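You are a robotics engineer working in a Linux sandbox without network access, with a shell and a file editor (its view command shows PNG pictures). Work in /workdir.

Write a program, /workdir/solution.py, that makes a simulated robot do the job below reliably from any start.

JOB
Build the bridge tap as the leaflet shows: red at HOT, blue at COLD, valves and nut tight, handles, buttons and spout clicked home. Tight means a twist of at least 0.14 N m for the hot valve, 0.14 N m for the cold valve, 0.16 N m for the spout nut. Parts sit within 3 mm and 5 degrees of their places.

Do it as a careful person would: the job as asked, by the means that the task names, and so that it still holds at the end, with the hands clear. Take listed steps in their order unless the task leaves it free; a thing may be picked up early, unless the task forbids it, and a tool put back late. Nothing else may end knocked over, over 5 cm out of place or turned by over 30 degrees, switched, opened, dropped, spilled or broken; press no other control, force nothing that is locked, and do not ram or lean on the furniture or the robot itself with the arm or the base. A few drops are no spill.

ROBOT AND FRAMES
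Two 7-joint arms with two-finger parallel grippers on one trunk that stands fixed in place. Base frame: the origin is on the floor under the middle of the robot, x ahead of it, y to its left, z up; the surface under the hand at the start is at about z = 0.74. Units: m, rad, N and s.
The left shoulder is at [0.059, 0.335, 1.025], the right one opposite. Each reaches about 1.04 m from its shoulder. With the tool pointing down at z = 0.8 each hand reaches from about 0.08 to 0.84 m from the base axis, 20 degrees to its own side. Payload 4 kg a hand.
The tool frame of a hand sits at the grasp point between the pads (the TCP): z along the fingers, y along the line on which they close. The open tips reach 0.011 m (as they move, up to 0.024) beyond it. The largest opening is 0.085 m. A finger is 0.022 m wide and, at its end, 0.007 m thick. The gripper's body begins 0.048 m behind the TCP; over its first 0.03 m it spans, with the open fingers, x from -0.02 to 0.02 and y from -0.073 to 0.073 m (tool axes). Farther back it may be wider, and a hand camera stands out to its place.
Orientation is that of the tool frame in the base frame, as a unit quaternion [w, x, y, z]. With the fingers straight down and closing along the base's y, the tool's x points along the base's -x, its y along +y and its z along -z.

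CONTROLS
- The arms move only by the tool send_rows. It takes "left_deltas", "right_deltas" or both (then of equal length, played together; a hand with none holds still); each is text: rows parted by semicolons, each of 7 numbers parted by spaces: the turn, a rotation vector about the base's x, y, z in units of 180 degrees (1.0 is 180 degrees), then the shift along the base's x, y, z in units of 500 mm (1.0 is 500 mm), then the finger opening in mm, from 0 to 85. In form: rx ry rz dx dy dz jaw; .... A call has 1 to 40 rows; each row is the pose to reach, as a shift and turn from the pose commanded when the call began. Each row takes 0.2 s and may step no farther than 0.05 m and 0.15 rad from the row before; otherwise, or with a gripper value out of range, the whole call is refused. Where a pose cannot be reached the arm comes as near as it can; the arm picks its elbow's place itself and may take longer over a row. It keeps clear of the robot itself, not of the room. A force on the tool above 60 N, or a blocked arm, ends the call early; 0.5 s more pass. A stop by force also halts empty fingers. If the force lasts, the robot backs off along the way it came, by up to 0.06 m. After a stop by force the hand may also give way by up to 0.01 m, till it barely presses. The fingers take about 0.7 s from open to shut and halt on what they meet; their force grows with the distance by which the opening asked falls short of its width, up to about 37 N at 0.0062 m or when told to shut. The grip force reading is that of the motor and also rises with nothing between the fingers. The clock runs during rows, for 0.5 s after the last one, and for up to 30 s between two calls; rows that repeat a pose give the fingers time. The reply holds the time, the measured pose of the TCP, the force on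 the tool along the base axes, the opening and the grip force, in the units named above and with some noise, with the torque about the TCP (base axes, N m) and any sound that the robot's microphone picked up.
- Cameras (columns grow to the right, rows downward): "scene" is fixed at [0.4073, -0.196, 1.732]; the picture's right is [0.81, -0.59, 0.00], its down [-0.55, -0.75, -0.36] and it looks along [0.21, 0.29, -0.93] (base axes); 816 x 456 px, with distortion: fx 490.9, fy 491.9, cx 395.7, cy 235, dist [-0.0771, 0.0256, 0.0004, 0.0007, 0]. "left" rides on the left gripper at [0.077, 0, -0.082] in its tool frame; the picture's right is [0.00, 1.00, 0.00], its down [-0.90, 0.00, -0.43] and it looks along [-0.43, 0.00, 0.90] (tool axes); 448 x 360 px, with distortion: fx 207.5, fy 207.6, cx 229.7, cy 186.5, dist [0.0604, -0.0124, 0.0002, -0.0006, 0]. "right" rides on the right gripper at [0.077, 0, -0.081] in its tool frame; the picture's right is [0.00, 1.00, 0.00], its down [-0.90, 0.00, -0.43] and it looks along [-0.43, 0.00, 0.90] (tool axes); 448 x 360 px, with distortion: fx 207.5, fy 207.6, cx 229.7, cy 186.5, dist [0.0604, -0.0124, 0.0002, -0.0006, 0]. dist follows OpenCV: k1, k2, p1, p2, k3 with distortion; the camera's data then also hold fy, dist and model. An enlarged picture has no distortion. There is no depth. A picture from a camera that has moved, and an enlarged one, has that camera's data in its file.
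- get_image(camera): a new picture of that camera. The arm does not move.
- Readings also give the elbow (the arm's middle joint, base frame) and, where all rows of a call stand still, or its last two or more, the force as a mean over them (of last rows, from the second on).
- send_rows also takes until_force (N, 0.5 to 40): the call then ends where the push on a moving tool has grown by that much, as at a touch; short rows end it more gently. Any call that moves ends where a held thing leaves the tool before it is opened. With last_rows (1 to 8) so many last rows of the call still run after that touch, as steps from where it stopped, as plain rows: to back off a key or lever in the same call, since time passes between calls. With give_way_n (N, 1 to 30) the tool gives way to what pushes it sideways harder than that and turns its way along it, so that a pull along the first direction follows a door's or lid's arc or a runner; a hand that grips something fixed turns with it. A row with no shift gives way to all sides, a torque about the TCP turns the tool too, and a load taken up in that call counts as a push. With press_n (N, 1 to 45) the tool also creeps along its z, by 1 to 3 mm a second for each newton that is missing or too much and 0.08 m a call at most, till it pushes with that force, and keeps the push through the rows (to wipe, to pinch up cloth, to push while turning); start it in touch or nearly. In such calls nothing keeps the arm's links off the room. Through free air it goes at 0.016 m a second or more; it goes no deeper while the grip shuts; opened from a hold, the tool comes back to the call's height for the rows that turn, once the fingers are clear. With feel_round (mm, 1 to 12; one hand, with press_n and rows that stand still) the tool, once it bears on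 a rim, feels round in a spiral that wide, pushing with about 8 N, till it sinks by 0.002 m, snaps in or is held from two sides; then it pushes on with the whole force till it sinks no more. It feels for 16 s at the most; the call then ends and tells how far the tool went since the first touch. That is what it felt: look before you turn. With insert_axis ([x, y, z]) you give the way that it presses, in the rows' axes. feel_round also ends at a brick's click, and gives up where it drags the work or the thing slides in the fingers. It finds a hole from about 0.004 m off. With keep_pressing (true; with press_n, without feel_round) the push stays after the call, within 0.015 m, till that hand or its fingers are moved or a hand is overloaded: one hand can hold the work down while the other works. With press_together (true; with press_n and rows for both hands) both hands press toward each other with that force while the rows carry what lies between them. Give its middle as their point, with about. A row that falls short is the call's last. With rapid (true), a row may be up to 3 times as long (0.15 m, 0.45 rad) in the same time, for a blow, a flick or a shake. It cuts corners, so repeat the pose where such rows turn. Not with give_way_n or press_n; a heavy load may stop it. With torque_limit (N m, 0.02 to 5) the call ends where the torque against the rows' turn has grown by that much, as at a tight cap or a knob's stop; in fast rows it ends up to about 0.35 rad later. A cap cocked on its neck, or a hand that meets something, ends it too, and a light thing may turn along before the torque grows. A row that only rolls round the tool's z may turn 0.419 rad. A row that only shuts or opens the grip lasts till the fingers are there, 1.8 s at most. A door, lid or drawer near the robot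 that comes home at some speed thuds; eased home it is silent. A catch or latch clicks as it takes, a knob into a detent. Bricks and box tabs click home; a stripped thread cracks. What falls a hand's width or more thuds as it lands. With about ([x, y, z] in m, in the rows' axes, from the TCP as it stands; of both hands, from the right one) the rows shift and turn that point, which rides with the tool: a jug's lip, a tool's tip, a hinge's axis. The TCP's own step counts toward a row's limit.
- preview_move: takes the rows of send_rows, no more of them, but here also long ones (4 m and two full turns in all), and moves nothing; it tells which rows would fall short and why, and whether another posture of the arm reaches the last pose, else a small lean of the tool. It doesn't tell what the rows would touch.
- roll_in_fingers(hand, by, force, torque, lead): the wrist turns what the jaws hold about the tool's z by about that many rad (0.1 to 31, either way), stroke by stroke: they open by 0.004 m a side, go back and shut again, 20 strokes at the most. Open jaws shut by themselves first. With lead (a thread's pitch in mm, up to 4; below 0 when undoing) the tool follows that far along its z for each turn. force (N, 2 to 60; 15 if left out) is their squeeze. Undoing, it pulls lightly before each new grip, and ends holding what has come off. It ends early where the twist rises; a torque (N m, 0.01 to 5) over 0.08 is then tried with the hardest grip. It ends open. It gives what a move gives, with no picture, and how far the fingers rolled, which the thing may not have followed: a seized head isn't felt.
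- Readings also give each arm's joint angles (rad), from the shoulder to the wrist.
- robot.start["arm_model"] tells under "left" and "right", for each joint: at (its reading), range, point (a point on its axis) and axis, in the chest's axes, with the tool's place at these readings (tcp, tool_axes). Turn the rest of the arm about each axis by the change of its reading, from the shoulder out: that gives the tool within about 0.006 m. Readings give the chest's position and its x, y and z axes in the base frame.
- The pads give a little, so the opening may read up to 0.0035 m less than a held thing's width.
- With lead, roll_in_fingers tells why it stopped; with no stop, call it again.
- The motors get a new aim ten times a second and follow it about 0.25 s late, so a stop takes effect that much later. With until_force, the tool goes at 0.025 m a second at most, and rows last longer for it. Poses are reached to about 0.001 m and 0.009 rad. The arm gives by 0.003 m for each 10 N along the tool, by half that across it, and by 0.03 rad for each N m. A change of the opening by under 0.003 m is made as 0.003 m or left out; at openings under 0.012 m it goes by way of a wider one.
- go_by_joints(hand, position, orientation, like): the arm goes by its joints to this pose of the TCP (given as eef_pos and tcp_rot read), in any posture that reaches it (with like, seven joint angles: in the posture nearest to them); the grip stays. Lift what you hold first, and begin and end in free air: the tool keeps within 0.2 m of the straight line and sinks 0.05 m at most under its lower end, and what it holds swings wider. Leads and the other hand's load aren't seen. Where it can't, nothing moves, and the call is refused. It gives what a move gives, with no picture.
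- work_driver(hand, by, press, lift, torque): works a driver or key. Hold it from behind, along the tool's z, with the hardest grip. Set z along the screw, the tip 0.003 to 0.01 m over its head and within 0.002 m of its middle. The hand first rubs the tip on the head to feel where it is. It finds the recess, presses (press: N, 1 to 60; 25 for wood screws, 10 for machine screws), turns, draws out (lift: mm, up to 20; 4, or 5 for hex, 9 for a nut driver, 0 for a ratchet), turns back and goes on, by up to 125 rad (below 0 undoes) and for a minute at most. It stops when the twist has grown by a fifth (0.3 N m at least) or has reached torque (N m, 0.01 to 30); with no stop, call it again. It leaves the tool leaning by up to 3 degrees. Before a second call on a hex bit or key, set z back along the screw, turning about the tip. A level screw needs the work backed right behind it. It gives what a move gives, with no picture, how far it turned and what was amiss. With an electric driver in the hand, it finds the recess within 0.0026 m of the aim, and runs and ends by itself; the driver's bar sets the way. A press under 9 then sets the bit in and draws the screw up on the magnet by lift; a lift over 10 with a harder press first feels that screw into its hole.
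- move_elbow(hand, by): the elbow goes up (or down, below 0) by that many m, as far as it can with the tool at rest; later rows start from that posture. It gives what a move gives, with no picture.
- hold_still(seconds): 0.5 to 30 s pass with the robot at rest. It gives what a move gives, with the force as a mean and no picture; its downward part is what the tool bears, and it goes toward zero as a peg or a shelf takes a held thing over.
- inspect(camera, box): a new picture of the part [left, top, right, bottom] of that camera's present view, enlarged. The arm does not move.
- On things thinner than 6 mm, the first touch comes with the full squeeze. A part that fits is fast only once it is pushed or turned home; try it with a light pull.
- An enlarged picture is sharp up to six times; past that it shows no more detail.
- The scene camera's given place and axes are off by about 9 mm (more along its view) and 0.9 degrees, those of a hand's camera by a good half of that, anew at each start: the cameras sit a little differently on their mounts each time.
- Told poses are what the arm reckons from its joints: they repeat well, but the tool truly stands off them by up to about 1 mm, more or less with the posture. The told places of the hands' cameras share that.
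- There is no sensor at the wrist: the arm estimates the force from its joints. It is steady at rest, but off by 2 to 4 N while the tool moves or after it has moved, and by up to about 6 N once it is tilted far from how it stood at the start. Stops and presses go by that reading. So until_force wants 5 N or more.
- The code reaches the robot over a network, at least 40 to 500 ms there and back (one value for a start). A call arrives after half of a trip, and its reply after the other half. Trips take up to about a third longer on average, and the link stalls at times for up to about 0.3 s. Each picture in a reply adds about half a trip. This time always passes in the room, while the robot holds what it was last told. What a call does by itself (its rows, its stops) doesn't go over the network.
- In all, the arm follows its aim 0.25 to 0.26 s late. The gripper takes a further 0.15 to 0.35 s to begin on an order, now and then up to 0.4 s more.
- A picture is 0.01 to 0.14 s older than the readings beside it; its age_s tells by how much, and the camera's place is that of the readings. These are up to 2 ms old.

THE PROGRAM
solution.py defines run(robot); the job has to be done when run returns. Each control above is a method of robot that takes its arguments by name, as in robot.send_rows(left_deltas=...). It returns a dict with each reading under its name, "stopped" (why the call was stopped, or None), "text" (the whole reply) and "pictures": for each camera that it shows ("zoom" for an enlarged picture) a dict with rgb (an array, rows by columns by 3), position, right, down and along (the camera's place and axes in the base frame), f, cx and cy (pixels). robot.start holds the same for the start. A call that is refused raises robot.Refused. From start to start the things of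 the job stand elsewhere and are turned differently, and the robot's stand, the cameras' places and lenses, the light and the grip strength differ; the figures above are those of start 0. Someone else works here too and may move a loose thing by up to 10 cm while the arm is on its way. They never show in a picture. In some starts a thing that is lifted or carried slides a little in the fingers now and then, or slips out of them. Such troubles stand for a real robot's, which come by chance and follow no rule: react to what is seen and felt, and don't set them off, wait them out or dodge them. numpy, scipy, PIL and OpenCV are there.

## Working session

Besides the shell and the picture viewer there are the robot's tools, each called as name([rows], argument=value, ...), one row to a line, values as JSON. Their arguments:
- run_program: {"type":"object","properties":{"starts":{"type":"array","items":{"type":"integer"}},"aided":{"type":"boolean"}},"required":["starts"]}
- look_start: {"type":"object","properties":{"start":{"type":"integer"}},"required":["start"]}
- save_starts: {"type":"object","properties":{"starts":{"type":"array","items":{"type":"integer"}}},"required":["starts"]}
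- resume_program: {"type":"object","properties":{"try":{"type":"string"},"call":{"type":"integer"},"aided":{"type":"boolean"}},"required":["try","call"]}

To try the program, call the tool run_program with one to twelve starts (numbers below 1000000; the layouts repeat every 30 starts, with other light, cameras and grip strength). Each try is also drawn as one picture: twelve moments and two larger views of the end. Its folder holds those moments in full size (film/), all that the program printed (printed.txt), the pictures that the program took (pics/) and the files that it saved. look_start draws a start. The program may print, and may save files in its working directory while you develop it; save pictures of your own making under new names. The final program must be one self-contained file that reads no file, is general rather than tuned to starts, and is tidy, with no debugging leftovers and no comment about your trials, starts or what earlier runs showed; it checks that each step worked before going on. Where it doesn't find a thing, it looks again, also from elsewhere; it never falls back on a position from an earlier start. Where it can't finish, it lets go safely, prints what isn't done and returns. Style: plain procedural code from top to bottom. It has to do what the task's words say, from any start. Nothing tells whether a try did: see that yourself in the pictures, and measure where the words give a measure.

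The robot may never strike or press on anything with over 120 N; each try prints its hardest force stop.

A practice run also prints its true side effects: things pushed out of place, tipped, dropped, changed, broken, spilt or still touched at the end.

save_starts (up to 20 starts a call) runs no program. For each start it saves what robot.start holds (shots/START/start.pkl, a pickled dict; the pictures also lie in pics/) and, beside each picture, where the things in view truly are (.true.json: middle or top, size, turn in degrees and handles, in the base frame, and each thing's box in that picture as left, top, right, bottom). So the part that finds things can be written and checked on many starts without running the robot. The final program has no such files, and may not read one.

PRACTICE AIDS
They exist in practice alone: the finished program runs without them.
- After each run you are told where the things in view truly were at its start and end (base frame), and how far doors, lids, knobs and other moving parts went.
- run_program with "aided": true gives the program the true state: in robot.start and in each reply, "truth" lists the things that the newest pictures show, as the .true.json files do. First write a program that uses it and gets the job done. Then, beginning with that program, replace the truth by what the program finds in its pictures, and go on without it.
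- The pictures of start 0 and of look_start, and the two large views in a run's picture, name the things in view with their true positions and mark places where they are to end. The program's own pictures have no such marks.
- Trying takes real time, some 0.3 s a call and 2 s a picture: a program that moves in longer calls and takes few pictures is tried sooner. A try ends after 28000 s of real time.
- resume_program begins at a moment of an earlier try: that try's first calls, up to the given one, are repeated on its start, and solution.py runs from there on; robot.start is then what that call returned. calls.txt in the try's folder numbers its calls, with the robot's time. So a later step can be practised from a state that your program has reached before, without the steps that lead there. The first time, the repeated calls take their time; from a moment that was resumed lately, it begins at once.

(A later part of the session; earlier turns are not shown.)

```bash
cd /workdir; cat dev/p6_steps.py dev/p7_fast.py dev/p8_run.py
```

```text
# ---------------------------------------------------------------- taking and setting in

PUSHES = (15, 25, 35, 45)
SQUARE = np.radians(2)
SIDE_VIEWS = ((0.45, 0.8), (1.2, 1.25))


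def holding(hand, part):
    return part["jaws"][0] < reading(hand, "grip_width") < part["jaws"][1]


def empty(hand):
    return reading(hand, "grip_width") < 0.003


def small_turns(kind, reach):
    return np.arange(-reach, reach + 0.01, 0.04) if kind in SYMMETRY else [0]


def middle_seen(kind):
    """The point of a part to look at from the fingers."""
    return np.array([0, 0, KINDS[kind]["floor"] + 0.004])


def close_look(hand, part):
    """Measure a loose part from near by; tells whether it is there."""
    kind, pose = part["kind"], part["pose"]
    view = look(hand, place(pose, middle_seen(kind)), max(0.045, 0.9 * SIZES[kind]))
    quality, pose = measure([view], SHAPES[kind], spun(pose, small_turns(kind, 0.16)), 0.015, holder(kind, pose))
    if quality > GOOD_FIT:
        part["pose"] = pose
    return quality > GOOD_FIT


def lose(part, pose):
    """Note that a part has to be looked for, starting at a pose."""
    part.update(pose=None, last=pose)


def fallen(part, pose):
    """Where a part that falls from a pose comes down."""
    points, foot = obstacles(part), pose[:3, 3]
    under = points[(np.linalg.norm((points - foot)[:, :2], axis=1) < 0.012) & (points[:, 2] < foot[2]), 2]
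    return shifted(pose, (under.max(initial=STATE["tap"][2, 3]) - foot[2]) * UP)


def close_on(hand, part, grip):
    """From its standoff, bring the open hand round a part and shut it; tells whether it holds the part."""
    pose, away = part["pose"] @ grip, standoff(part["kind"], grip)
    if go_exactly(hand, backed(pose, away - 0.012), pose):
        nudge(hand, opening=0)
    part["held"] = np.linalg.inv(tool_pose(hand)) @ part["pose"]
    part["held"][1, 3] = np.linalg.inv(grip)[1, 3]
    if holding(hand, part) and STATE[hand]["opening"] == 0:
        return True
    part["missed"].append(pose)
    let_go(hand, part)
    return False


def approach(part, hand, grip, jaws):
    use(hand)
    part["jaws"] = jaws
    travel(hand, within_reach(hand, backed(part["pose"] @ grip, standoff(part["kind"], grip))), jaws[2])


def own_view(hand, part):
    kind = part["kind"]
    return [look(hand, place(tool_pose(hand) @ part["held"], middle_seen(kind)), max(0.036, 0.7 * SIZES[kind]))]


def watched_views(hand, part):
    """Views, by the other hand's camera, of a held part and the site under it."""
    kind, tool, (shape, site) = part["kind"], tool_pose(hand), built_at(part["side"])
    points = np.vstack([place(tool @ part["held"], SKINS[kind]), place(site, middle_of(shape) + circle(0.02, -0.02, 8))])
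    middle = (points.min(0) + points.max(0)) / 2
    radius = np.linalg.norm(points - middle, axis=1).max() + 0.01
    views = views_from(other_hand(hand), middle, 0.19 + radius / 2, radius, *SIDE_VIEWS)
    park(other_hand(hand))
    return [dict(view, screens=[(tool, hand_boxes(reading(hand, "grip_width")))] + view["screens"]) for view in views]


def sight_held(hand, part, views):
    """Measure how the part sits in the fingers; tells whether it is still there."""
    kind, shape, tool = part["kind"], SHAPES[part["kind"]], views[0]["screens"][0][0]
    expected, best = tool @ part["held"], (0, None)
    # A part may have slid between the pads, and turned about the line on which they close.
    stages = [(0, [0], 0.005, 0.002)]
    stages += [(slide, np.arange(-0.5, 0.51, 0.1), 0.015, 0.005) for slide in np.arange(0, KINDS[kind]["slack"] + 0.01, 0.02)]
    for slide, tips, reach, spread in stages:
        slid = expected @ frame(-slide * UP)
        poses = [turned(pose, tip * tool[:3, 1], place(expected, middle_seen(kind)))
                 for tip in tips for pose in spun(slid, small_turns(kind, 0.12))]
        if best[0] < SURE_FIT:
            for pose in best_of(views[-1], shape, poses, reach, level=False)[1], slid:
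                if best[0] < SURE_FIT:
                    best = max(best, fit_hard(views, shape, pose, [spread] * 3 + [0.1] * 3, prior=slid), key=first)
    if best[0] > GOOD_FIT:
        part["held"] = np.linalg.inv(tool) @ best[1]
    return best[0] > GOOD_FIT and holding(hand, part)


def sight_site(hand, part, views):
    """Measure where the part's site stands, as some views show it past the held part; tells whether it shows."""
    shape, pose = built_at(part["side"])
    others = [(SHAPES[part["kind"]], tool_pose(hand) @ part["held"])]
    start = best_of(views[-1], shape, [pose], 0.012, others=others)[1]
    quality, found, _ = fit(views, shape, start, LEVEL if len(views) == 1 else FREE, others)
    if quality > 0.4:
        STATE["tap"] = shifted(STATE["tap"], (place(found, middle_of(shape)) - place(pose, middle_of(shape))) * [1, 1, 0])
    return quality > 0.4


def hover_pose(part, spin, height):
    return spun(shifted(on_tap(part, "entry"), height * UP), [spin])[0] @ np.linalg.inv(part["held"])


def foot_height(hand, part):
    return (tool_pose(hand) @ part["held"])[2, 3] - STATE["tap"][2, 3]


def line_up(hand, part, watched):
    """Carry the held part to just above its site, measuring both on the way.

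    The other hand watches if asked to, and where the hand's own camera can't see past the part.
    """
    spin = best_delivery(hand, part, np.linalg.inv(part["held"]), obstacles(part))[1]
    near, (shape, site) = hover_pose(part, spin, 0.025), built_at(part["side"])
    if watched or part["kind"] == "spout" or -near[2, 2] < np.cos(0.6):
        travel(hand, hover_pose(part, spin, KINDS[part["kind"]]["slack"] + 0.016), step=0.035, load=part)
        views = holding(hand, part) and watched_views(hand, part)
        seen = views and sight_held(hand, part, views) and sight_site(hand, part, views)
    else:
        travel(hand, within_reach(hand, shifted(near, turn(heading(near) * UP) @ [-0.045, 0, 0])), step=0.035, load=part)
        seen = (holding(hand, part) and sight_held(hand, part, own_view(hand, part))
                and sight_site(hand, part, [look(hand, place(site, middle_of(shape)), 0.04)])
                and go(hand, hover_pose(part, spin, 0.012), hover_pose(part, spin, 0.008), step=0.025)
                and sight_held(hand, part, own_view(hand, part)))
    lowered = spun(on_tap(part, "rest"), [spin])[0] @ np.linalg.inv(part["held"])
    room = seen and gap(lowered, hand_boxes(part["jaws"][2]), obstacles(part)) > 0
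    return room and go_exactly(hand, hover_pose(part, spin, 0.008), hover_pose(part, spin, 0.003), within=0.7 * MM)


def set_in(hand, part):
    """Lower the held part into its site, feeling round for the way if need be; tells whether it found that."""
    sizes = KINDS[part["kind"]]
    rows = int(6 + (sizes["entry"] - sizes["rest"]) / 0.003)
    press(hand, 8, rows)
    if foot_height(hand, part) > sizes["led"] and not STATE["clicked"]:
        nudge(hand, rows=5, press_n=10, insert_axis=[0, 0, -1], feel_round=3)
        press(hand, 8, rows)
    return foot_height(hand, part) < sizes["led"] or STATE["clicked"]


def push(hand):
    """Push down harder and harder, until something clicks."""
    for force in PUSHES:
        if not STATE["clicked"]:
            press(hand, force)
    for _ in range(2):
        if not STATE["clicked"] and 35 < reading(hand, "force")[2] < 50:
            nudge(hand, -0.003 * UP, rows=4)


def let_go(hand, part):
    """Open the fingers and draw them back along the tool's axis."""
    unload(hand)
    nudge(hand, opening=part["jaws"][2])
    go(hand, backed(STATE[hand]["aim"], standoff(part["kind"], np.linalg.inv(part["held"]))), step=0.025)


def put_down(hand, part, pose):
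    """Lower the held part, with the tool going to a pose or as near to it as it bears, and let go of it."""
    height = KINDS[part["kind"]]["sunk"] + 0.012
    travel(hand, within_reach(hand, shifted(pose, height * UP)), step=0.03, load=part)
    if not empty(hand):
        nudge(hand, pose[:3, 3] - STATE[hand]["aim"][:3, 3], rows=int(height / 0.004), until_force=8)
    lose(part, fallen(part, tool_pose(hand) @ part["held"]))
    let_go(hand, part)


def sight_placed(part, height):
    """Look at a part on the tap; tells whether it stands upright at its site at that height, and notes its pose."""
    kind, expected, views = part["kind"], spun(on_tap(part, height), [-skew(part)])[0], []
    centre, size = centre_of(kind, expected), SIZES[kind]
    hand = use(nearest_hand(centre))
    for ways in ([SIDE_VIEWS, [(0.8, 1.0)]] if kind == "spout" else [[(0, 0.05 + 3 * size)], [(0.5, 0.6)]]):
        views += views_from(hand, centre, 0.14 + 1.15 * size, size + 0.018, *ways)
        quality, pose = measure(views, SHAPES[kind], spun(expected, small_turns(kind, 0.4)), 0.008, [built_at(part["side"])])
        if quality > GOOD_FIT and abs(pose[2, 3] - expected[2, 3]) < max(0.003, size / 20) and pose[2, 2] > np.cos(0.07):
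            part["pose"] = pose
            STATE["tap"] = shifted(STATE["tap"], (pose[:3, 3] - expected[:3, 3]) * [1, 1, 0])
            return True
    lose(part, expected)
    return False


def take(part, hand, grip, jaws):
    """Pick a part up; where that fails, it is left to be looked for again."""
    approach(part, hand, grip, jaws)
    found_twice = part["last"] is not None and np.linalg.norm(centre_of(part["kind"], part["pose"] - part["last"])) < 0.003
    if (close_look(hand, part) or found_twice) and close_on(hand, part, grip):
        return True
    lose(part, part["pose"])
    return False


def lift(hand, part):
    unload(hand)
    go(hand, shifted(STATE[hand]["aim"], (KINDS[part["kind"]]["sunk"] + 0.01) * UP), step=0.015)


def lay_better(part):
    """Move a part that can't be brought from where and how it lies to a free spot, turning it over if need be."""
    plan = plan_grasp(part, any_grips)
    if plan is None:
        lose(part, part["pose"])
    elif take(part, *plan):
        hand, grip, _ = plan
        lift(hand, part)
        pose = plan_release(hand, part)
        put_down(hand, part, part["pose"] @ grip if pose is None else pose)


def bring(part):
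    """Take a part and set it in at its site. Where that fails, it is left to be looked for again."""
    plan = plan_grasp(part, proper_grips, delivery_cost)
    if plan is None:
        return lay_better(part)
    if not take(part, *plan):
        return
    hand, grip, _ = plan
    for attempt in range(3):
        lift(hand, part)
        if holding(hand, part) and line_up(hand, part, watched=attempt == 1) and set_in(hand, part):
            axes = turn(bearing((tool_pose(hand) @ part["held"])[:3, 0]) * UP)
            part["pose"] = frame(on_tap(part, "rest")[:3, 3], axes)
            if part["kind"] == "spout" and abs(skew(part)) < SQUARE:
                push(hand)
            let_go(hand, part)
            return STATE["clicked"] or sight_placed(part, "rest")
        if empty(hand):
            return lose(part, fallen(part, tool_pose(hand) @ part["held"]))
    part["missed"].append(part["pose"] @ grip)
    put_down(hand, part, part["pose"] @ np.linalg.inv(part["held"]))
    find_tap(STATE["tap"][2, 3], [0])


# ---------------------------------------------------------------- making fast

STROKE = 4 * np.pi / 3
PITCH = 1.5 * MM
TIGHT = 0.3


def screw_home(part):
    """Turn a part that rests on its thread clockwise, stroke by stroke; tells whether it came tight."""
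    kind, pose = part["kind"], part["pose"]
    hand, opening = nearest_hand(pose[:3, 3]), KINDS[kind]["jaws"][1] + 0.009
    start = frame(pose[:3, 3]) @ grip_frame(kind, outward(hand, pose[:3, 3]) + STROKE / 2)
    use(hand)
    travel(hand, backed(start, standoff(kind, grip_frame(kind, 0))), opening)
    thread, lead = KINDS[kind]["rest"] - KINDS[kind]["seat"], PITCH * STROKE / (2 * np.pi)
    for sunk in np.arange(0, thread + 2 * lead, lead):
        if not go_exactly(hand, shifted(start, -min(sunk, thread) * UP)):
            return False
        # The first stroke presses lightly, so that the thread takes.
        sink = lead + 0.002 * (sunk == 0)
        steps = np.arange(12) / 11
        if send(hand, [(-STROKE * t * UP, -sink * t * UP, 0) for t in steps], torque_limit=1.3 * TIGHT)["stopped"]:
            break
        send(hand, [(STROKE * t * UP, (sink - lead) * t * UP, opening) for t in steps])
    # It is tight when a fresh grip can hardly turn it with the whole torque.
    for _ in range(7):
        reply = act("roll_in_fingers", hand=hand, by=7, force=20, torque=TIGHT, lead=PITCH / MM)
        STATE[hand].update(aim=tool_pose(hand), opening=float(reading(hand, "grip_width")))
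        firm = "twist" in str(reply["stopped"])
        if reply["stopped"] and (not firm or reply["fingers rolled"] < 0.1):
            break
    go(hand, shifted(STATE[hand]["aim"], 0.04 * UP), step=0.02)
    return firm


def set_square(part):
    """Turn a cross or a spout on the tap in line with the body; a spout that nearly was so is pushed home too."""
    plan = plan_grasp(part, proper_grips, squaring_cost)
    if plan is None:
        return
    hand, grip, _ = plan
    approach(part, *plan)
    if close_on(hand, part, grip):
        go(hand, *squaring_poses(part, grip))
        if part["kind"] == "spout" and abs(skew(part)) < 0.15:
            push(hand)
        part["pose"] = on_tap(part, "rest")
        let_go(hand, part)


def push_home(part):
    """Push on a part's top with shut fingertips."""
    top = place(part["pose"], middle_of(SHAPES[part["kind"]]))
    hand = nearest_hand(top)
    use(hand)
    pose = frame(top + (fingertip(0) + 0.003) * UP, pointing(outward(hand, top)))
    travel(hand, backed(pose, 0.02), 0)
    if go_exactly(hand, pose):
        push(hand)
    unload(hand)
    go(hand, backed(pose, 0.03), step=0.02)


def make_fast(part):
    """Do the next thing that a part resting at its site needs; tells whether it is then home."""
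    kind = part["kind"]
    if kind in ("shroud", "ring"):
        return True
    if kind in ("valve", "nut"):
        part["fast"] = screw_home(part)
    elif not STATE["clicked"] and (kind == "spout" or abs(skew(part)) > SQUARE):
        set_square(part)
    elif not STATE["clicked"]:
        push_home(part)
    part["fast"] |= STATE["clicked"]
    return sight_placed(part, "seat") and part["fast"]


# ---------------------------------------------------------------- the job

def at_site(part):
    """Whether a part stands upright on its own site, at least as low as it sinks by itself."""
    shift = part["pose"][:3, 3] - on_tap(part, "rest")[:3, 3]
    return np.linalg.norm(shift[:2]) < 0.004 and -0.01 < shift[2] < 0.003 and part["pose"][2, 2] > np.cos(0.07)


def fit_part(part):
    """Bring one part to its place and make it fast; tells whether that worked."""
    STATE["clicked"] = False
    STATE["scenes"].append(scene_view())
    for _ in range(12):
        if part["pose"] is None and not find_again(part):
            return False
        if at_site(part):
            if make_fast(part):
                return True
        elif part["fast"]:
            return False
        else:
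            bring(part)
    return False


def begin(robot):
    parts = [{"kind": kind, "side": side, "pose": None, "last": None, "missed": [], "fast": False, "fitted": False}
             for kind, side in LEAFLET]
    STATE.clear()
    STATE.update(robot=robot, readings=dict(robot.start), busy=None, clicked=False, parts=parts, wood=[], homes=[],
                 board=np.zeros((2, 2)), scenes=[], tap=frame((0, 0, TABLE)), sites={"red": (0, SPAN, 0), "blue": (0, -SPAN, 0), None: (0, 0, 0)})
    STATE.update({"scene error": frame(), "scene size": robot.start["pictures"]["scene"]["rgb"].shape[1::-1]})
    for hand in HANDS:
        STATE[hand] = describe_hand(robot.start, hand)


def build():
    for hand in HANDS:
        unwind(hand)
    STATE["scenes"].append(scene_view())
    if not any(find_tap(TABLE + 0.01, np.arange(-0.02, 0.021, 0.01)) and calibrate() for _ in range(3)):
        print("The tap's body was not found.")
        return
    find_parts()
    calibrate_scene()
    for part in STATE["parts"]:
        part["fitted"] = fit_part(part)
        if not part["fitted"]:
            return


def withdraw(hand):
    """Lower whatever a hand still holds until it rests, let go of it, and move clear."""
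    if STATE[hand]["opening"] == 0 and not empty(hand):
        nudge(hand, (TABLE - reading(hand, "eef_pos")[2]) * UP, rows=40, until_force=8)
        nudge(hand, opening=reading(hand, "grip_width") + 0.012)
        go(hand, backed(STATE[hand]["aim"], 0.05))
    park(hand)


def report():
    for part in STATE["parts"]:
        name = {"red": "hot ", "blue": "cold ", None: ""}[part["side"]] + part["kind"]
        if not part["fitted"]:
            print(f"Not done: the {name} is not fitted.")
        elif abs(skew(part)) > np.radians(5):
            print(f"Not done: the {name} has clicked home askew.")


def run(robot):
    begin(robot)
    try:
        build()
    except robot.Refused as refusal:
        print("A move was refused:", refusal)
    for hand in HANDS:
        withdraw(hand)
    report()
```

```bash
cd /workdir; cat dev/hooks.py dev/drops.py dev/build.sh dev/t14.py dev/tr.py
```

```text
# ================================================================ DEV ONLY
import pickle, sys, time, traceback
np.set_printoptions(suppress=True, linewidth=200, precision=4)
LOG = []
TRACE = open("trace.txt", "w")
def log(*a): print(*a, file=TRACE, flush=True)
TRUTH = {}
_act, _look, _fit, _measure, _identify, _press, _fit_part, _run, _locate, _changes, _plan, _lose, _screw = act, look, fit, measure, identify, press, fit_part, run, locate, changes, plan_grasp, lose, screw_home
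def callers(skip=2):
    return [f.name for f in traceback.extract_stack()[:-skip] if f.filename == __file__ or "solution" in f.filename]
def now():
    return "#%d %.0fs" % (STATE.get("calls", 0), STATE["readings"].get("clock", 0))
def act(control, **arguments):
    reply = _act(control, **arguments)
    STATE["calls"] = STATE.get("calls", 0) + 1
    seen = {}
    truth = reply.get("truth", None) if control == "inspect" else None
    for t in truth or []:
        seen.setdefault(t["name"], []).append(t)
    TRUTH.update(seen)
    extra = {k: v for k, v in reply.items() if k in ("stopped", "heard", "fingers rolled") and v is not None}
    if extra and control not in ("inspect", "get_image"):
        log("   !", now(), [c for c in callers() if c not in ("send", "nudge", "go")][-2:], str(extra).replace("; the commanded pose is now the measured one", "")[:170])
    LOG.append(dict(n=STATE["calls"], control=control, arguments=arguments, truth=truth, tag=callers(),
                    reply={k: v for k, v in reply.items() if k not in ("pictures", "truth", "text")},
                    aims={h: STATE[h]["aim"].copy() for h in HANDS}))
    return reply
def look(hand, point, radius):
    view = _look(hand, point, radius)
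    LOG[-1].update(hand=hand, point=np.array(point), mount=np.array(STATE[hand]["mount"]), screens=view["screens"], told=view["told"],
                   tap=STATE["tap"].copy(), fits=[], parts=[dict(p) for p in STATE["parts"]])
    view["n"], view["entry"] = STATE["calls"], LOG[-1]
    return view
def kind_of(shape):
    return next((k for k, s in SHAPES.items() if s[0] is shape[0]), "site")
def say(pose):
    return "%s tilt %.0f>%.0f yaw %.1f" % ((pose[:3, 3] * 1e3).round(1), np.degrees(np.arccos(np.clip(pose[2, 2], -1, 1))), np.degrees(bearing(pose[:3, 2])) * (abs(pose[2, 2]) < 0.9998), np.degrees(bearing(pose[:3, 0])))
def note(tag, view, kind, quality, pose):
    view["entry"]["fits"].append((tag, kind, quality, pose))
    log("  %-12s %s %-6s q %.2f" % (tag, now(), kind, quality), say(pose), nearest_true(kind, pose))
NAMES = {"shroud": "valve shroud", "ring": "bearing ring", "nut": "spout nut", "spout": "swivel spout", "site": "tap body", "boss": "tap body"}
def nearest_true(kind, pose):
    ts = [t for n, l in TRUTH.items() for t in l if n == NAMES.get(kind) or (kind not in NAMES and n.endswith(kind))]
    if not ts: return ""
    t = min(ts, key=lambda t: np.linalg.norm(np.array(t["centre"][:2]) - pose[:2, 3]))
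    return "| %s %s y%s t%s" % (t["centre"], t["foot_top_z"][0], t["yaw"], t["tilt"])
def fit(views, shape, pose, spread, others=(), prior=None):
    r = _fit(views, shape, pose, spread, others, prior)
    if sys._getframe(1).f_code.co_name == "sight_site": note("sight_site", views[0], kind_of(shape), r[0], r[1])
    return r
_fit_hard, _best_pose, _sight_held, _release = fit_hard, best_pose, sight_held, plan_release
def sight_held(hand, part, views):
    global fit_hard
    tries, before = [], part["held"].copy()
    def spy(views, *a, **k):
        tries.append((*_fit_hard(views, *a, **k), views[0])); return tries[-1][:2]
    fit_hard = spy
    try: r = _sight_held(hand, part, views)
    finally: fit_hard = _fit_hard
    if tries:
        q, pose, view = max(tries, key=first); note("sight_held%d" % len(tries), view, part["kind"], q, pose)
        for v in views[1:]: v["entry"]["fits"].append(("sight_held", part["kind"], q, pose))
        d = place(part["held"], middle_seen(part["kind"])) - place(before, middle_seen(part["kind"])); a = rotation_vector(part["held"][:3, :3] @ before[:3, :3].T)
        if np.abs(d).max() > 0.0015 or np.abs(a[:2]).max() > 0.035: log("   SLID", (d * 1e3).round(1), np.degrees(a).round(1))
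    return r
def measure(views, shape, poses, reach, others=(), effort=_fit_hard):
    r = _measure(views, shape, poses, reach, others, effort)
    c = callers()[-1]
    if c != "identify":
        note(c, views[-1], kind_of(shape), *r)
    return r
def best_pose(views, part, poses):
    r = _best_pose(views, part, poses)
    if r[1] is not None:
        views[0]["entry"]["fits"].append(("best_pose", part["kind"], *r)); note("best_pose", views[1], part["kind"], *r)
    return r
def plan_release(hand, part):
    t = time.process_time(); r = _release(hand, part)
    log("  release", r is not None and (say(r @ part["held"]), "tool tilt %.2f" % np.arccos(-r[2, 2])), "cpu %.1f" % (time.process_time() - t))
    return r
def identify(view, point):
    r = _identify(view, point)
    note("identify", view, r[1], r[0], r[2])
    return r
def locate(part, point):
    t = time.process_time()
    r = _locate(part, point)
    log("  LOCATE", now(), part["kind"], point.round(3), "found" if r[0] > 0.5 else "none", "cpu %.0f" % (time.process_time() - t))
    return r
def changes(before, view, size):
    r = _changes(before, view, size); log("  CHANGES", now(), [p[:2].round(3).tolist() for p in r]); return r
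def plan_grasp(part, grips, onward=None):
    t = time.process_time(); r = _plan(part, grips, onward)
    log("  plan", grips.__name__, onward and onward.__name__, r and np.round(r[2], 3), r and (r[0], "lean %.2f cam %.2f tilt %.2f twist %.2f" % (np.arccos(np.clip(-r[1][2, 2], -1, 1)), r[1][2, 0], np.arccos(np.clip(-(part["pose"] @ r[1])[2, 2], -1, 1)), twist(r[0], part["pose"] @ r[1]))), "cpu %.1f" % (time.process_time() - t))
    return r
def lose(part, pose):
    log("  LOST", now(), part["kind"], centre_of(part["kind"], pose).round(3), callers()[-1:], [float(reading(h, "grip_width")) for h in HANDS]); _lose(part, pose)
def screw_home(part):
    t = STATE["readings"]["clock"]; n = len(LOG); r = _screw(part)
    log("  screwed", r, now(), "took %.0f" % (STATE["readings"]["clock"] - t), "strokes", sum("torque_limit" in e["arguments"] for e in LOG[n:])); return r
def brief(hand, tag=""):
    r = STATE["readings"]
    log(tag, now(), hand, r[hand + "_eef_pos"], "F", r[hand + "_force"], "w", r[hand + "_grip_width"])
def true(*names):
    log("      truth", [(t["name"], t["centre"], t["foot_top_z"], t["yaw"], t["tilt"]) for n in names for t in TRUTH.get(n, [])])
def press(hand, force, rows=5):
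    _press(hand, force, rows)
    held = [p for p in STATE["parts"] if "held" in p and not p["fitted"]]
    brief(hand, "  press %d foot %s" % (force, ["%.1f" % (foot_height(hand, p) / MM) for p in held[-1:] if STATE[hand]["opening"] == 0 and holding(hand, p)]))
def dump():
    pickle.dump(dict(log=LOG, state={k: v for k, v in STATE.items() if k not in ("robot", "readings", "scenes")}), open("log.pkl", "wb"))
def checkpoint(name):
    pickle.dump({k: v[:1] if k == "scenes" else v for k, v in STATE.items() if k != "robot"}, open("state_%s.pkl" % name, "wb"))
def restore(robot, path):
    STATE.clear(); STATE.update(pickle.load(open(path, "rb"))); STATE["robot"] = robot; STATE["readings"].update(robot.start)
def fit_part(part):
    k = [p is part for p in STATE["parts"]].index(True)
    log("PART", k, part["kind"], part["side"], now()); checkpoint(k)
    return _fit_part(part)
def run(robot):
    try:
        _run(robot)
    finally:
        dump()
        print("END", now(), "".join("+" if p["fitted"] else "-" for p in STATE["parts"]))


# ================================================================ DEV ONLY: forced drops
_go = go
RNG = np.random.default_rng()
def go(hand, *waypoints, opening=None, step=0.04):
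    c = callers()[-2:]
    part = STATE["parts"][STATE["current"]] if "current" in STATE else next((p for p in STATE["parts"] if not p["fitted"]), None)
    if c == ["line_up", "travel"] and not part.get("dropped"):
        part["dropped"] = True
        arm = STATE[hand]
        poses = route(hand, arm["aim"], waypoints, step)[:40]
        k = int(RNG.integers(min(3, len(poses) - 1), len(poses) + 1))
        aim = arm["aim"]
        rows = [(rotation_vector(p[:3, :3] @ aim[:3, :3].T), p[:3, 3] - aim[:3, 3], 0 if i < k - 3 else part["jaws"][2]) for i, p in enumerate(poses[:k])]
        send(hand, rows)
        nudge(hand, rows=2)
        log("  DROP", now(), part["kind"], "row", k, "of", len(poses), "foot", (tool_pose(hand) @ part["held"])[:3, 3].round(3))
        _go(hand, shifted(arm["aim"], 0.03 * UP))
        nudge(hand, opening=0)
        return False
    return _go(hand, *waypoints, opening=opening, step=step)
_fit_part2, BLOCKED = fit_part, set()
def fit_part(part):
    if part["side"] in BLOCKED: return False
    ok = _fit_part2(part)
    if not ok: BLOCKED.add(part["side"]); log("FAILED", part["kind"], now()); print("FAILED", part["kind"], now())
    return ok
def build():
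    for hand in HANDS:
        unwind(hand)
    STATE["scenes"].append(scene_view())
    if not any(find_tap(TABLE + 0.01, np.arange(-0.02, 0.021, 0.01)) and calibrate() for _ in range(3)):
        return
    find_parts()
    calibrate_scene()
    for part in STATE["parts"]:
        STATE["current"] = [p is part for p in STATE["parts"]].index(True)
        part["fitted"] = fit_part(part)
def report(): pass
#!/bin/bash
# usage: build.sh [extra dev files...]
cd /workdir && cat dev/p[0-9]_*.py "$@" > solution.py && python3 -m py_compile solution.py && wc -l solution.py
"""plan availability for random lying poses: t14.py K count"""
exec(open('/workdir/dev/dv.py').read())
from scipy.spatial import cKDTree
def setup(k):
    STATE.clear(); STATE.update(pickle.load(open('/workdir/runs/022_start30/state_%d.pkl'%k,'rb')))
    S0=pickle.load(open('/workdir/runs/022_start30/state_0.pkl','rb'))
    STATE['board']=np.min(STATE['homes'],0)[:2]-0.06,np.max(STATE['homes'],0)[:2]+0.06; STATE['wood']=[wood_round(p['kind'],p['pose']) for p in S0['parts'] if holder(p['kind'],p['pose'])]
    return STATE['parts'][k]
TILTS={'valve':[90,97],'shroud':[0,90,180,180],'ring':[0],'nut':[0,90,180],'handle':[0,35,180,150],'button':[46,90,180]}
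def rest_at(kind,axes,xy):
    g=STATE['tap'][2,3]; p=frame((*xy,0),axes); p=shifted(p,-(axes@CENTRES[kind])*[1,1,0]); c=place(p,SKINS[kind]); l=local(STATE['tap'],c)
    on=np.mean((abs(l[:,0])<0.065)&(abs(l[:,1])<0.12))
    if 0<on<0.7: return None
    return shifted(p,(g+0.012*(on>0)-c[:,2].min())*UP)
def sample_pose(part,rng):
    kind=part['kind']; tree=cKDTree(obstacles(part))
    while True:
        if kind=='spout': axes=turn(rng.uniform(0,6.28)*UP)@turn([rng.choice([-1.57,1.57]),0,0])
        else: axes=turn(rng.uniform(0,6.28)*UP)@turn([0,np.radians(rng.choice(TILTS[kind])),0])@turn(rng.uniform(0,6.28)*UP)
        p=rest_at(kind,axes,rng.uniform(*([[0.59,-0.17],[0.78,0.21]] if 'near' in sys.argv else [[0.54,-0.32],[0.83,0.32]])))
        if p is None: continue
        c=place(p,SKINS[kind]); c=c[c[:,2]>c[:,2].min()+0.006]
        if tree.query(c)[0].min()>0.0035: return p
if __name__=='__main__':
  for k in map(int,sys.argv[1].split(',')):
    part=setup(k); rng=np.random.default_rng(k); res={}; t=time.time(); tmax=0
    for i in range(int(sys.argv[2])):
        pose=part['pose']=sample_pose(part,rng); part['missed']=[]; t1=time.time()
        tilt=int(round(np.degrees(np.arccos(np.clip(pose[2,2],-1,1)))))
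        plan=plan_grasp(part,proper_grips,delivery_cost)
        if plan:
            r='direct'
            if part['kind']=='spout': r+=' sq' if best_delivery(plan[0],part,plan[1],obstacles(part))[1]==0 else ' askew'
        else:
            plan=plan_grasp(part,any_grips)
            if not plan: r='NONE'; print('[%d'%tilt,*(centre_of(part['kind'],pose)*1e3).round().astype(int),'b%d]'%np.degrees(bearing(pose[:3,2])),end=' ')
            else:
                part['held']=np.linalg.inv(plan[1]); part['jaws']=plan[2]; rel=plan_release(plan[0],part)
                if rel is None: r='norelease'
                else:
                    new=rel@part['held']; r='pinch'
                    part['pose']=new; r+=' ok' if plan_grasp(part,proper_grips,delivery_cost) else ' again'
        tmax=max(tmax,time.time()-t1)
        res[(tilt,r)]=res.get((tilt,r),0)+1
    print(part['kind'],sorted(res.items()),'%.0fs max %.0f'%(time.time()-t,tmax),flush=True)
"""compact trace: tr.py run_start part[,part] [max]"""
import sys,re
def short(l):
    l=l.strip(); n=re.search(r'#(\d+)',l); n=n.group(1) if n else ''
    q=re.search(r' q (\d\.\d\d)',l); q=q.group(1)[1:] if q else ''
    w=l.split()[0]
    tru=re.search(r'\| \[(.*?)\] \S+ y\S+ t(\d+)',l); tru='T[%s t%s]'%(tru.group(1).replace('0.','.').replace(', ',' '),tru.group(2)) if tru else ''
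    if w=='DROP': return 'DROP'
    if w=='CHANGES': return None
    if w=='best_pose': return 'b'+q
    if w=='LOCATE': return ('FOUND#'+n if 'found' in l else 'no')
    if w=='plan':
        m=re.search(r"\('(\w+)', 'lean (\S+) cam (\S+) tilt (\S+) twist (\S+)'",l)
        return ('P' if 'proper' in l else 'PINCH')+('sq' if 'squaring' in l else '')+('(%s l%s c%s t%s w%s)'%(m.group(1)[0],*m.groups()[1:]) if m else '-')
    if w=='close_look': return 'look#%s%s%s'%(n,q,tru)
    if w=='release': return 'rel'+(re.search(r'tilt (\d+)',l).group(1) if 'tilt' in l else '-')
    if w=='LOST': return 'LOST#%s:%s'%(n,re.search(r"\['(\w+)'\]",l).group(1))
    if w=='!': return '!#%s %s'%(n,re.sub(r"[{}'\[\]]",'',l[l.index('['):])[:70]) if 'thud' not in l and 'twist' not in l and 'torque' not in l else None
    if w.startswith('sight_'): return w[6:].rstrip('0123456789')+q
    if w=='press': return 'p%s%s'%(l.split()[1],re.search(r'foot \[(.*?)\]',l).group(1).replace("'",'').join('()'))
    if w=='identify': return None
    if w=='SLID': return re.sub(r'\s+',' ',l)
    return w+q
def parts(run):
    out={}; k=None
    for l in open('/workdir/runs/%s/trace.txt'%run):
        if l.startswith('PART'): k=int(l.split()[1]); out[k]=[' '.join(l.split()[1:4])+':']
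        elif k is not None and l.strip():
            s=short(l)
            if s: out[k].append(s)
    return out
if __name__=='__main__':
    mx=int(sys.argv[3]) if len(sys.argv)>3 else 1500
    for run in sys.argv[1].split(','):
        P=parts(run)
        for k in (P if sys.argv[2]=='all' else map(int,sys.argv[2].split(','))):
            if k in P: print(run[-3:],' '.join(P[k])[:mx])
```

```bash
cd /workdir; cat dev/dv.py; dev/build.sh dev/hooks.py
```

```text
"""offline helpers"""
import json,pickle,sys,glob,time
from PIL import Image
for _f in sorted(glob.glob('/workdir/dev/p[0-9]_*.py')): exec(open(_f).read())
np.set_printoptions(suppress=True,linewidth=190,precision=4)
def loadpic(path):
    d=json.load(open(path+'.json')); d['rgb']=np.array(Image.open(path+'.png').convert('RGB')); return d
def loadrun(name):
    d=pickle.load(open(f'/workdir/runs/{name}/log.pkl','rb'))
    pics=sorted(glob.glob(f'/workdir/runs/{name}/pics/*_zoom.json'),key=lambda p:int(p.split('/')[-1].split('_')[0]))
    ins=[e for e in d['log'] if e['control']=='inspect']
    pics=pics[len(pics)-len(ins):]
    for e,p in zip(ins,pics): e['path']=p[:-5]
    d['by']={e['n']:e for e in d['log']}; d['looks']=ins
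    return d
def viewof(e,mount=None):
    v=make_view(loadpic(e['path']),e['told'],e['mount'] if mount is None else mount,e['screens'] if 'screens' in e else [(e['fingers'][0],finger_boxes(e['fingers'][1]))]+STATE.get('wood',[])); v['n']=e['n']; return v
def draw(view,items,scale=2,others=(),text=None):
    im=cv2.resize(np.clip(view['rgb'],0,255).astype(np.uint8),None,fx=scale,fy=scale,interpolation=cv2.INTER_CUBIC)
    for shape,pose in items:
        p,t=outline(view,shape,pose,others,pixels=5)
        for u,v in project(view,place(pose,p)):
            if abs(u)<5000 and abs(v)<5000: cv2.circle(im,(int(round((u+.5)*scale-.5)),int(round((v+.5)*scale-.5))),1 if scale>1 else 0,(0,255,0),-1)
    if text is not None: cv2.putText(im,str(text),(3,14),0,0.5,(255,255,0),1)
    return im
def sheet(ims,cols,path='/workdir/pics/a.png'):
    h=max(i.shape[0] for i in ims); w=max(i.shape[1] for i in ims); rows=(len(ims)+cols-1)//cols
    m=np.zeros((rows*h,cols*w,3),np.uint8)
    for k,i in enumerate(ims): m[(k//cols)*h:(k//cols)*h+i.shape[0],(k%cols)*w:(k%cols)*w+i.shape[1]]=i
    Image.fromarray(m).save(path)
1886 solution.py
```

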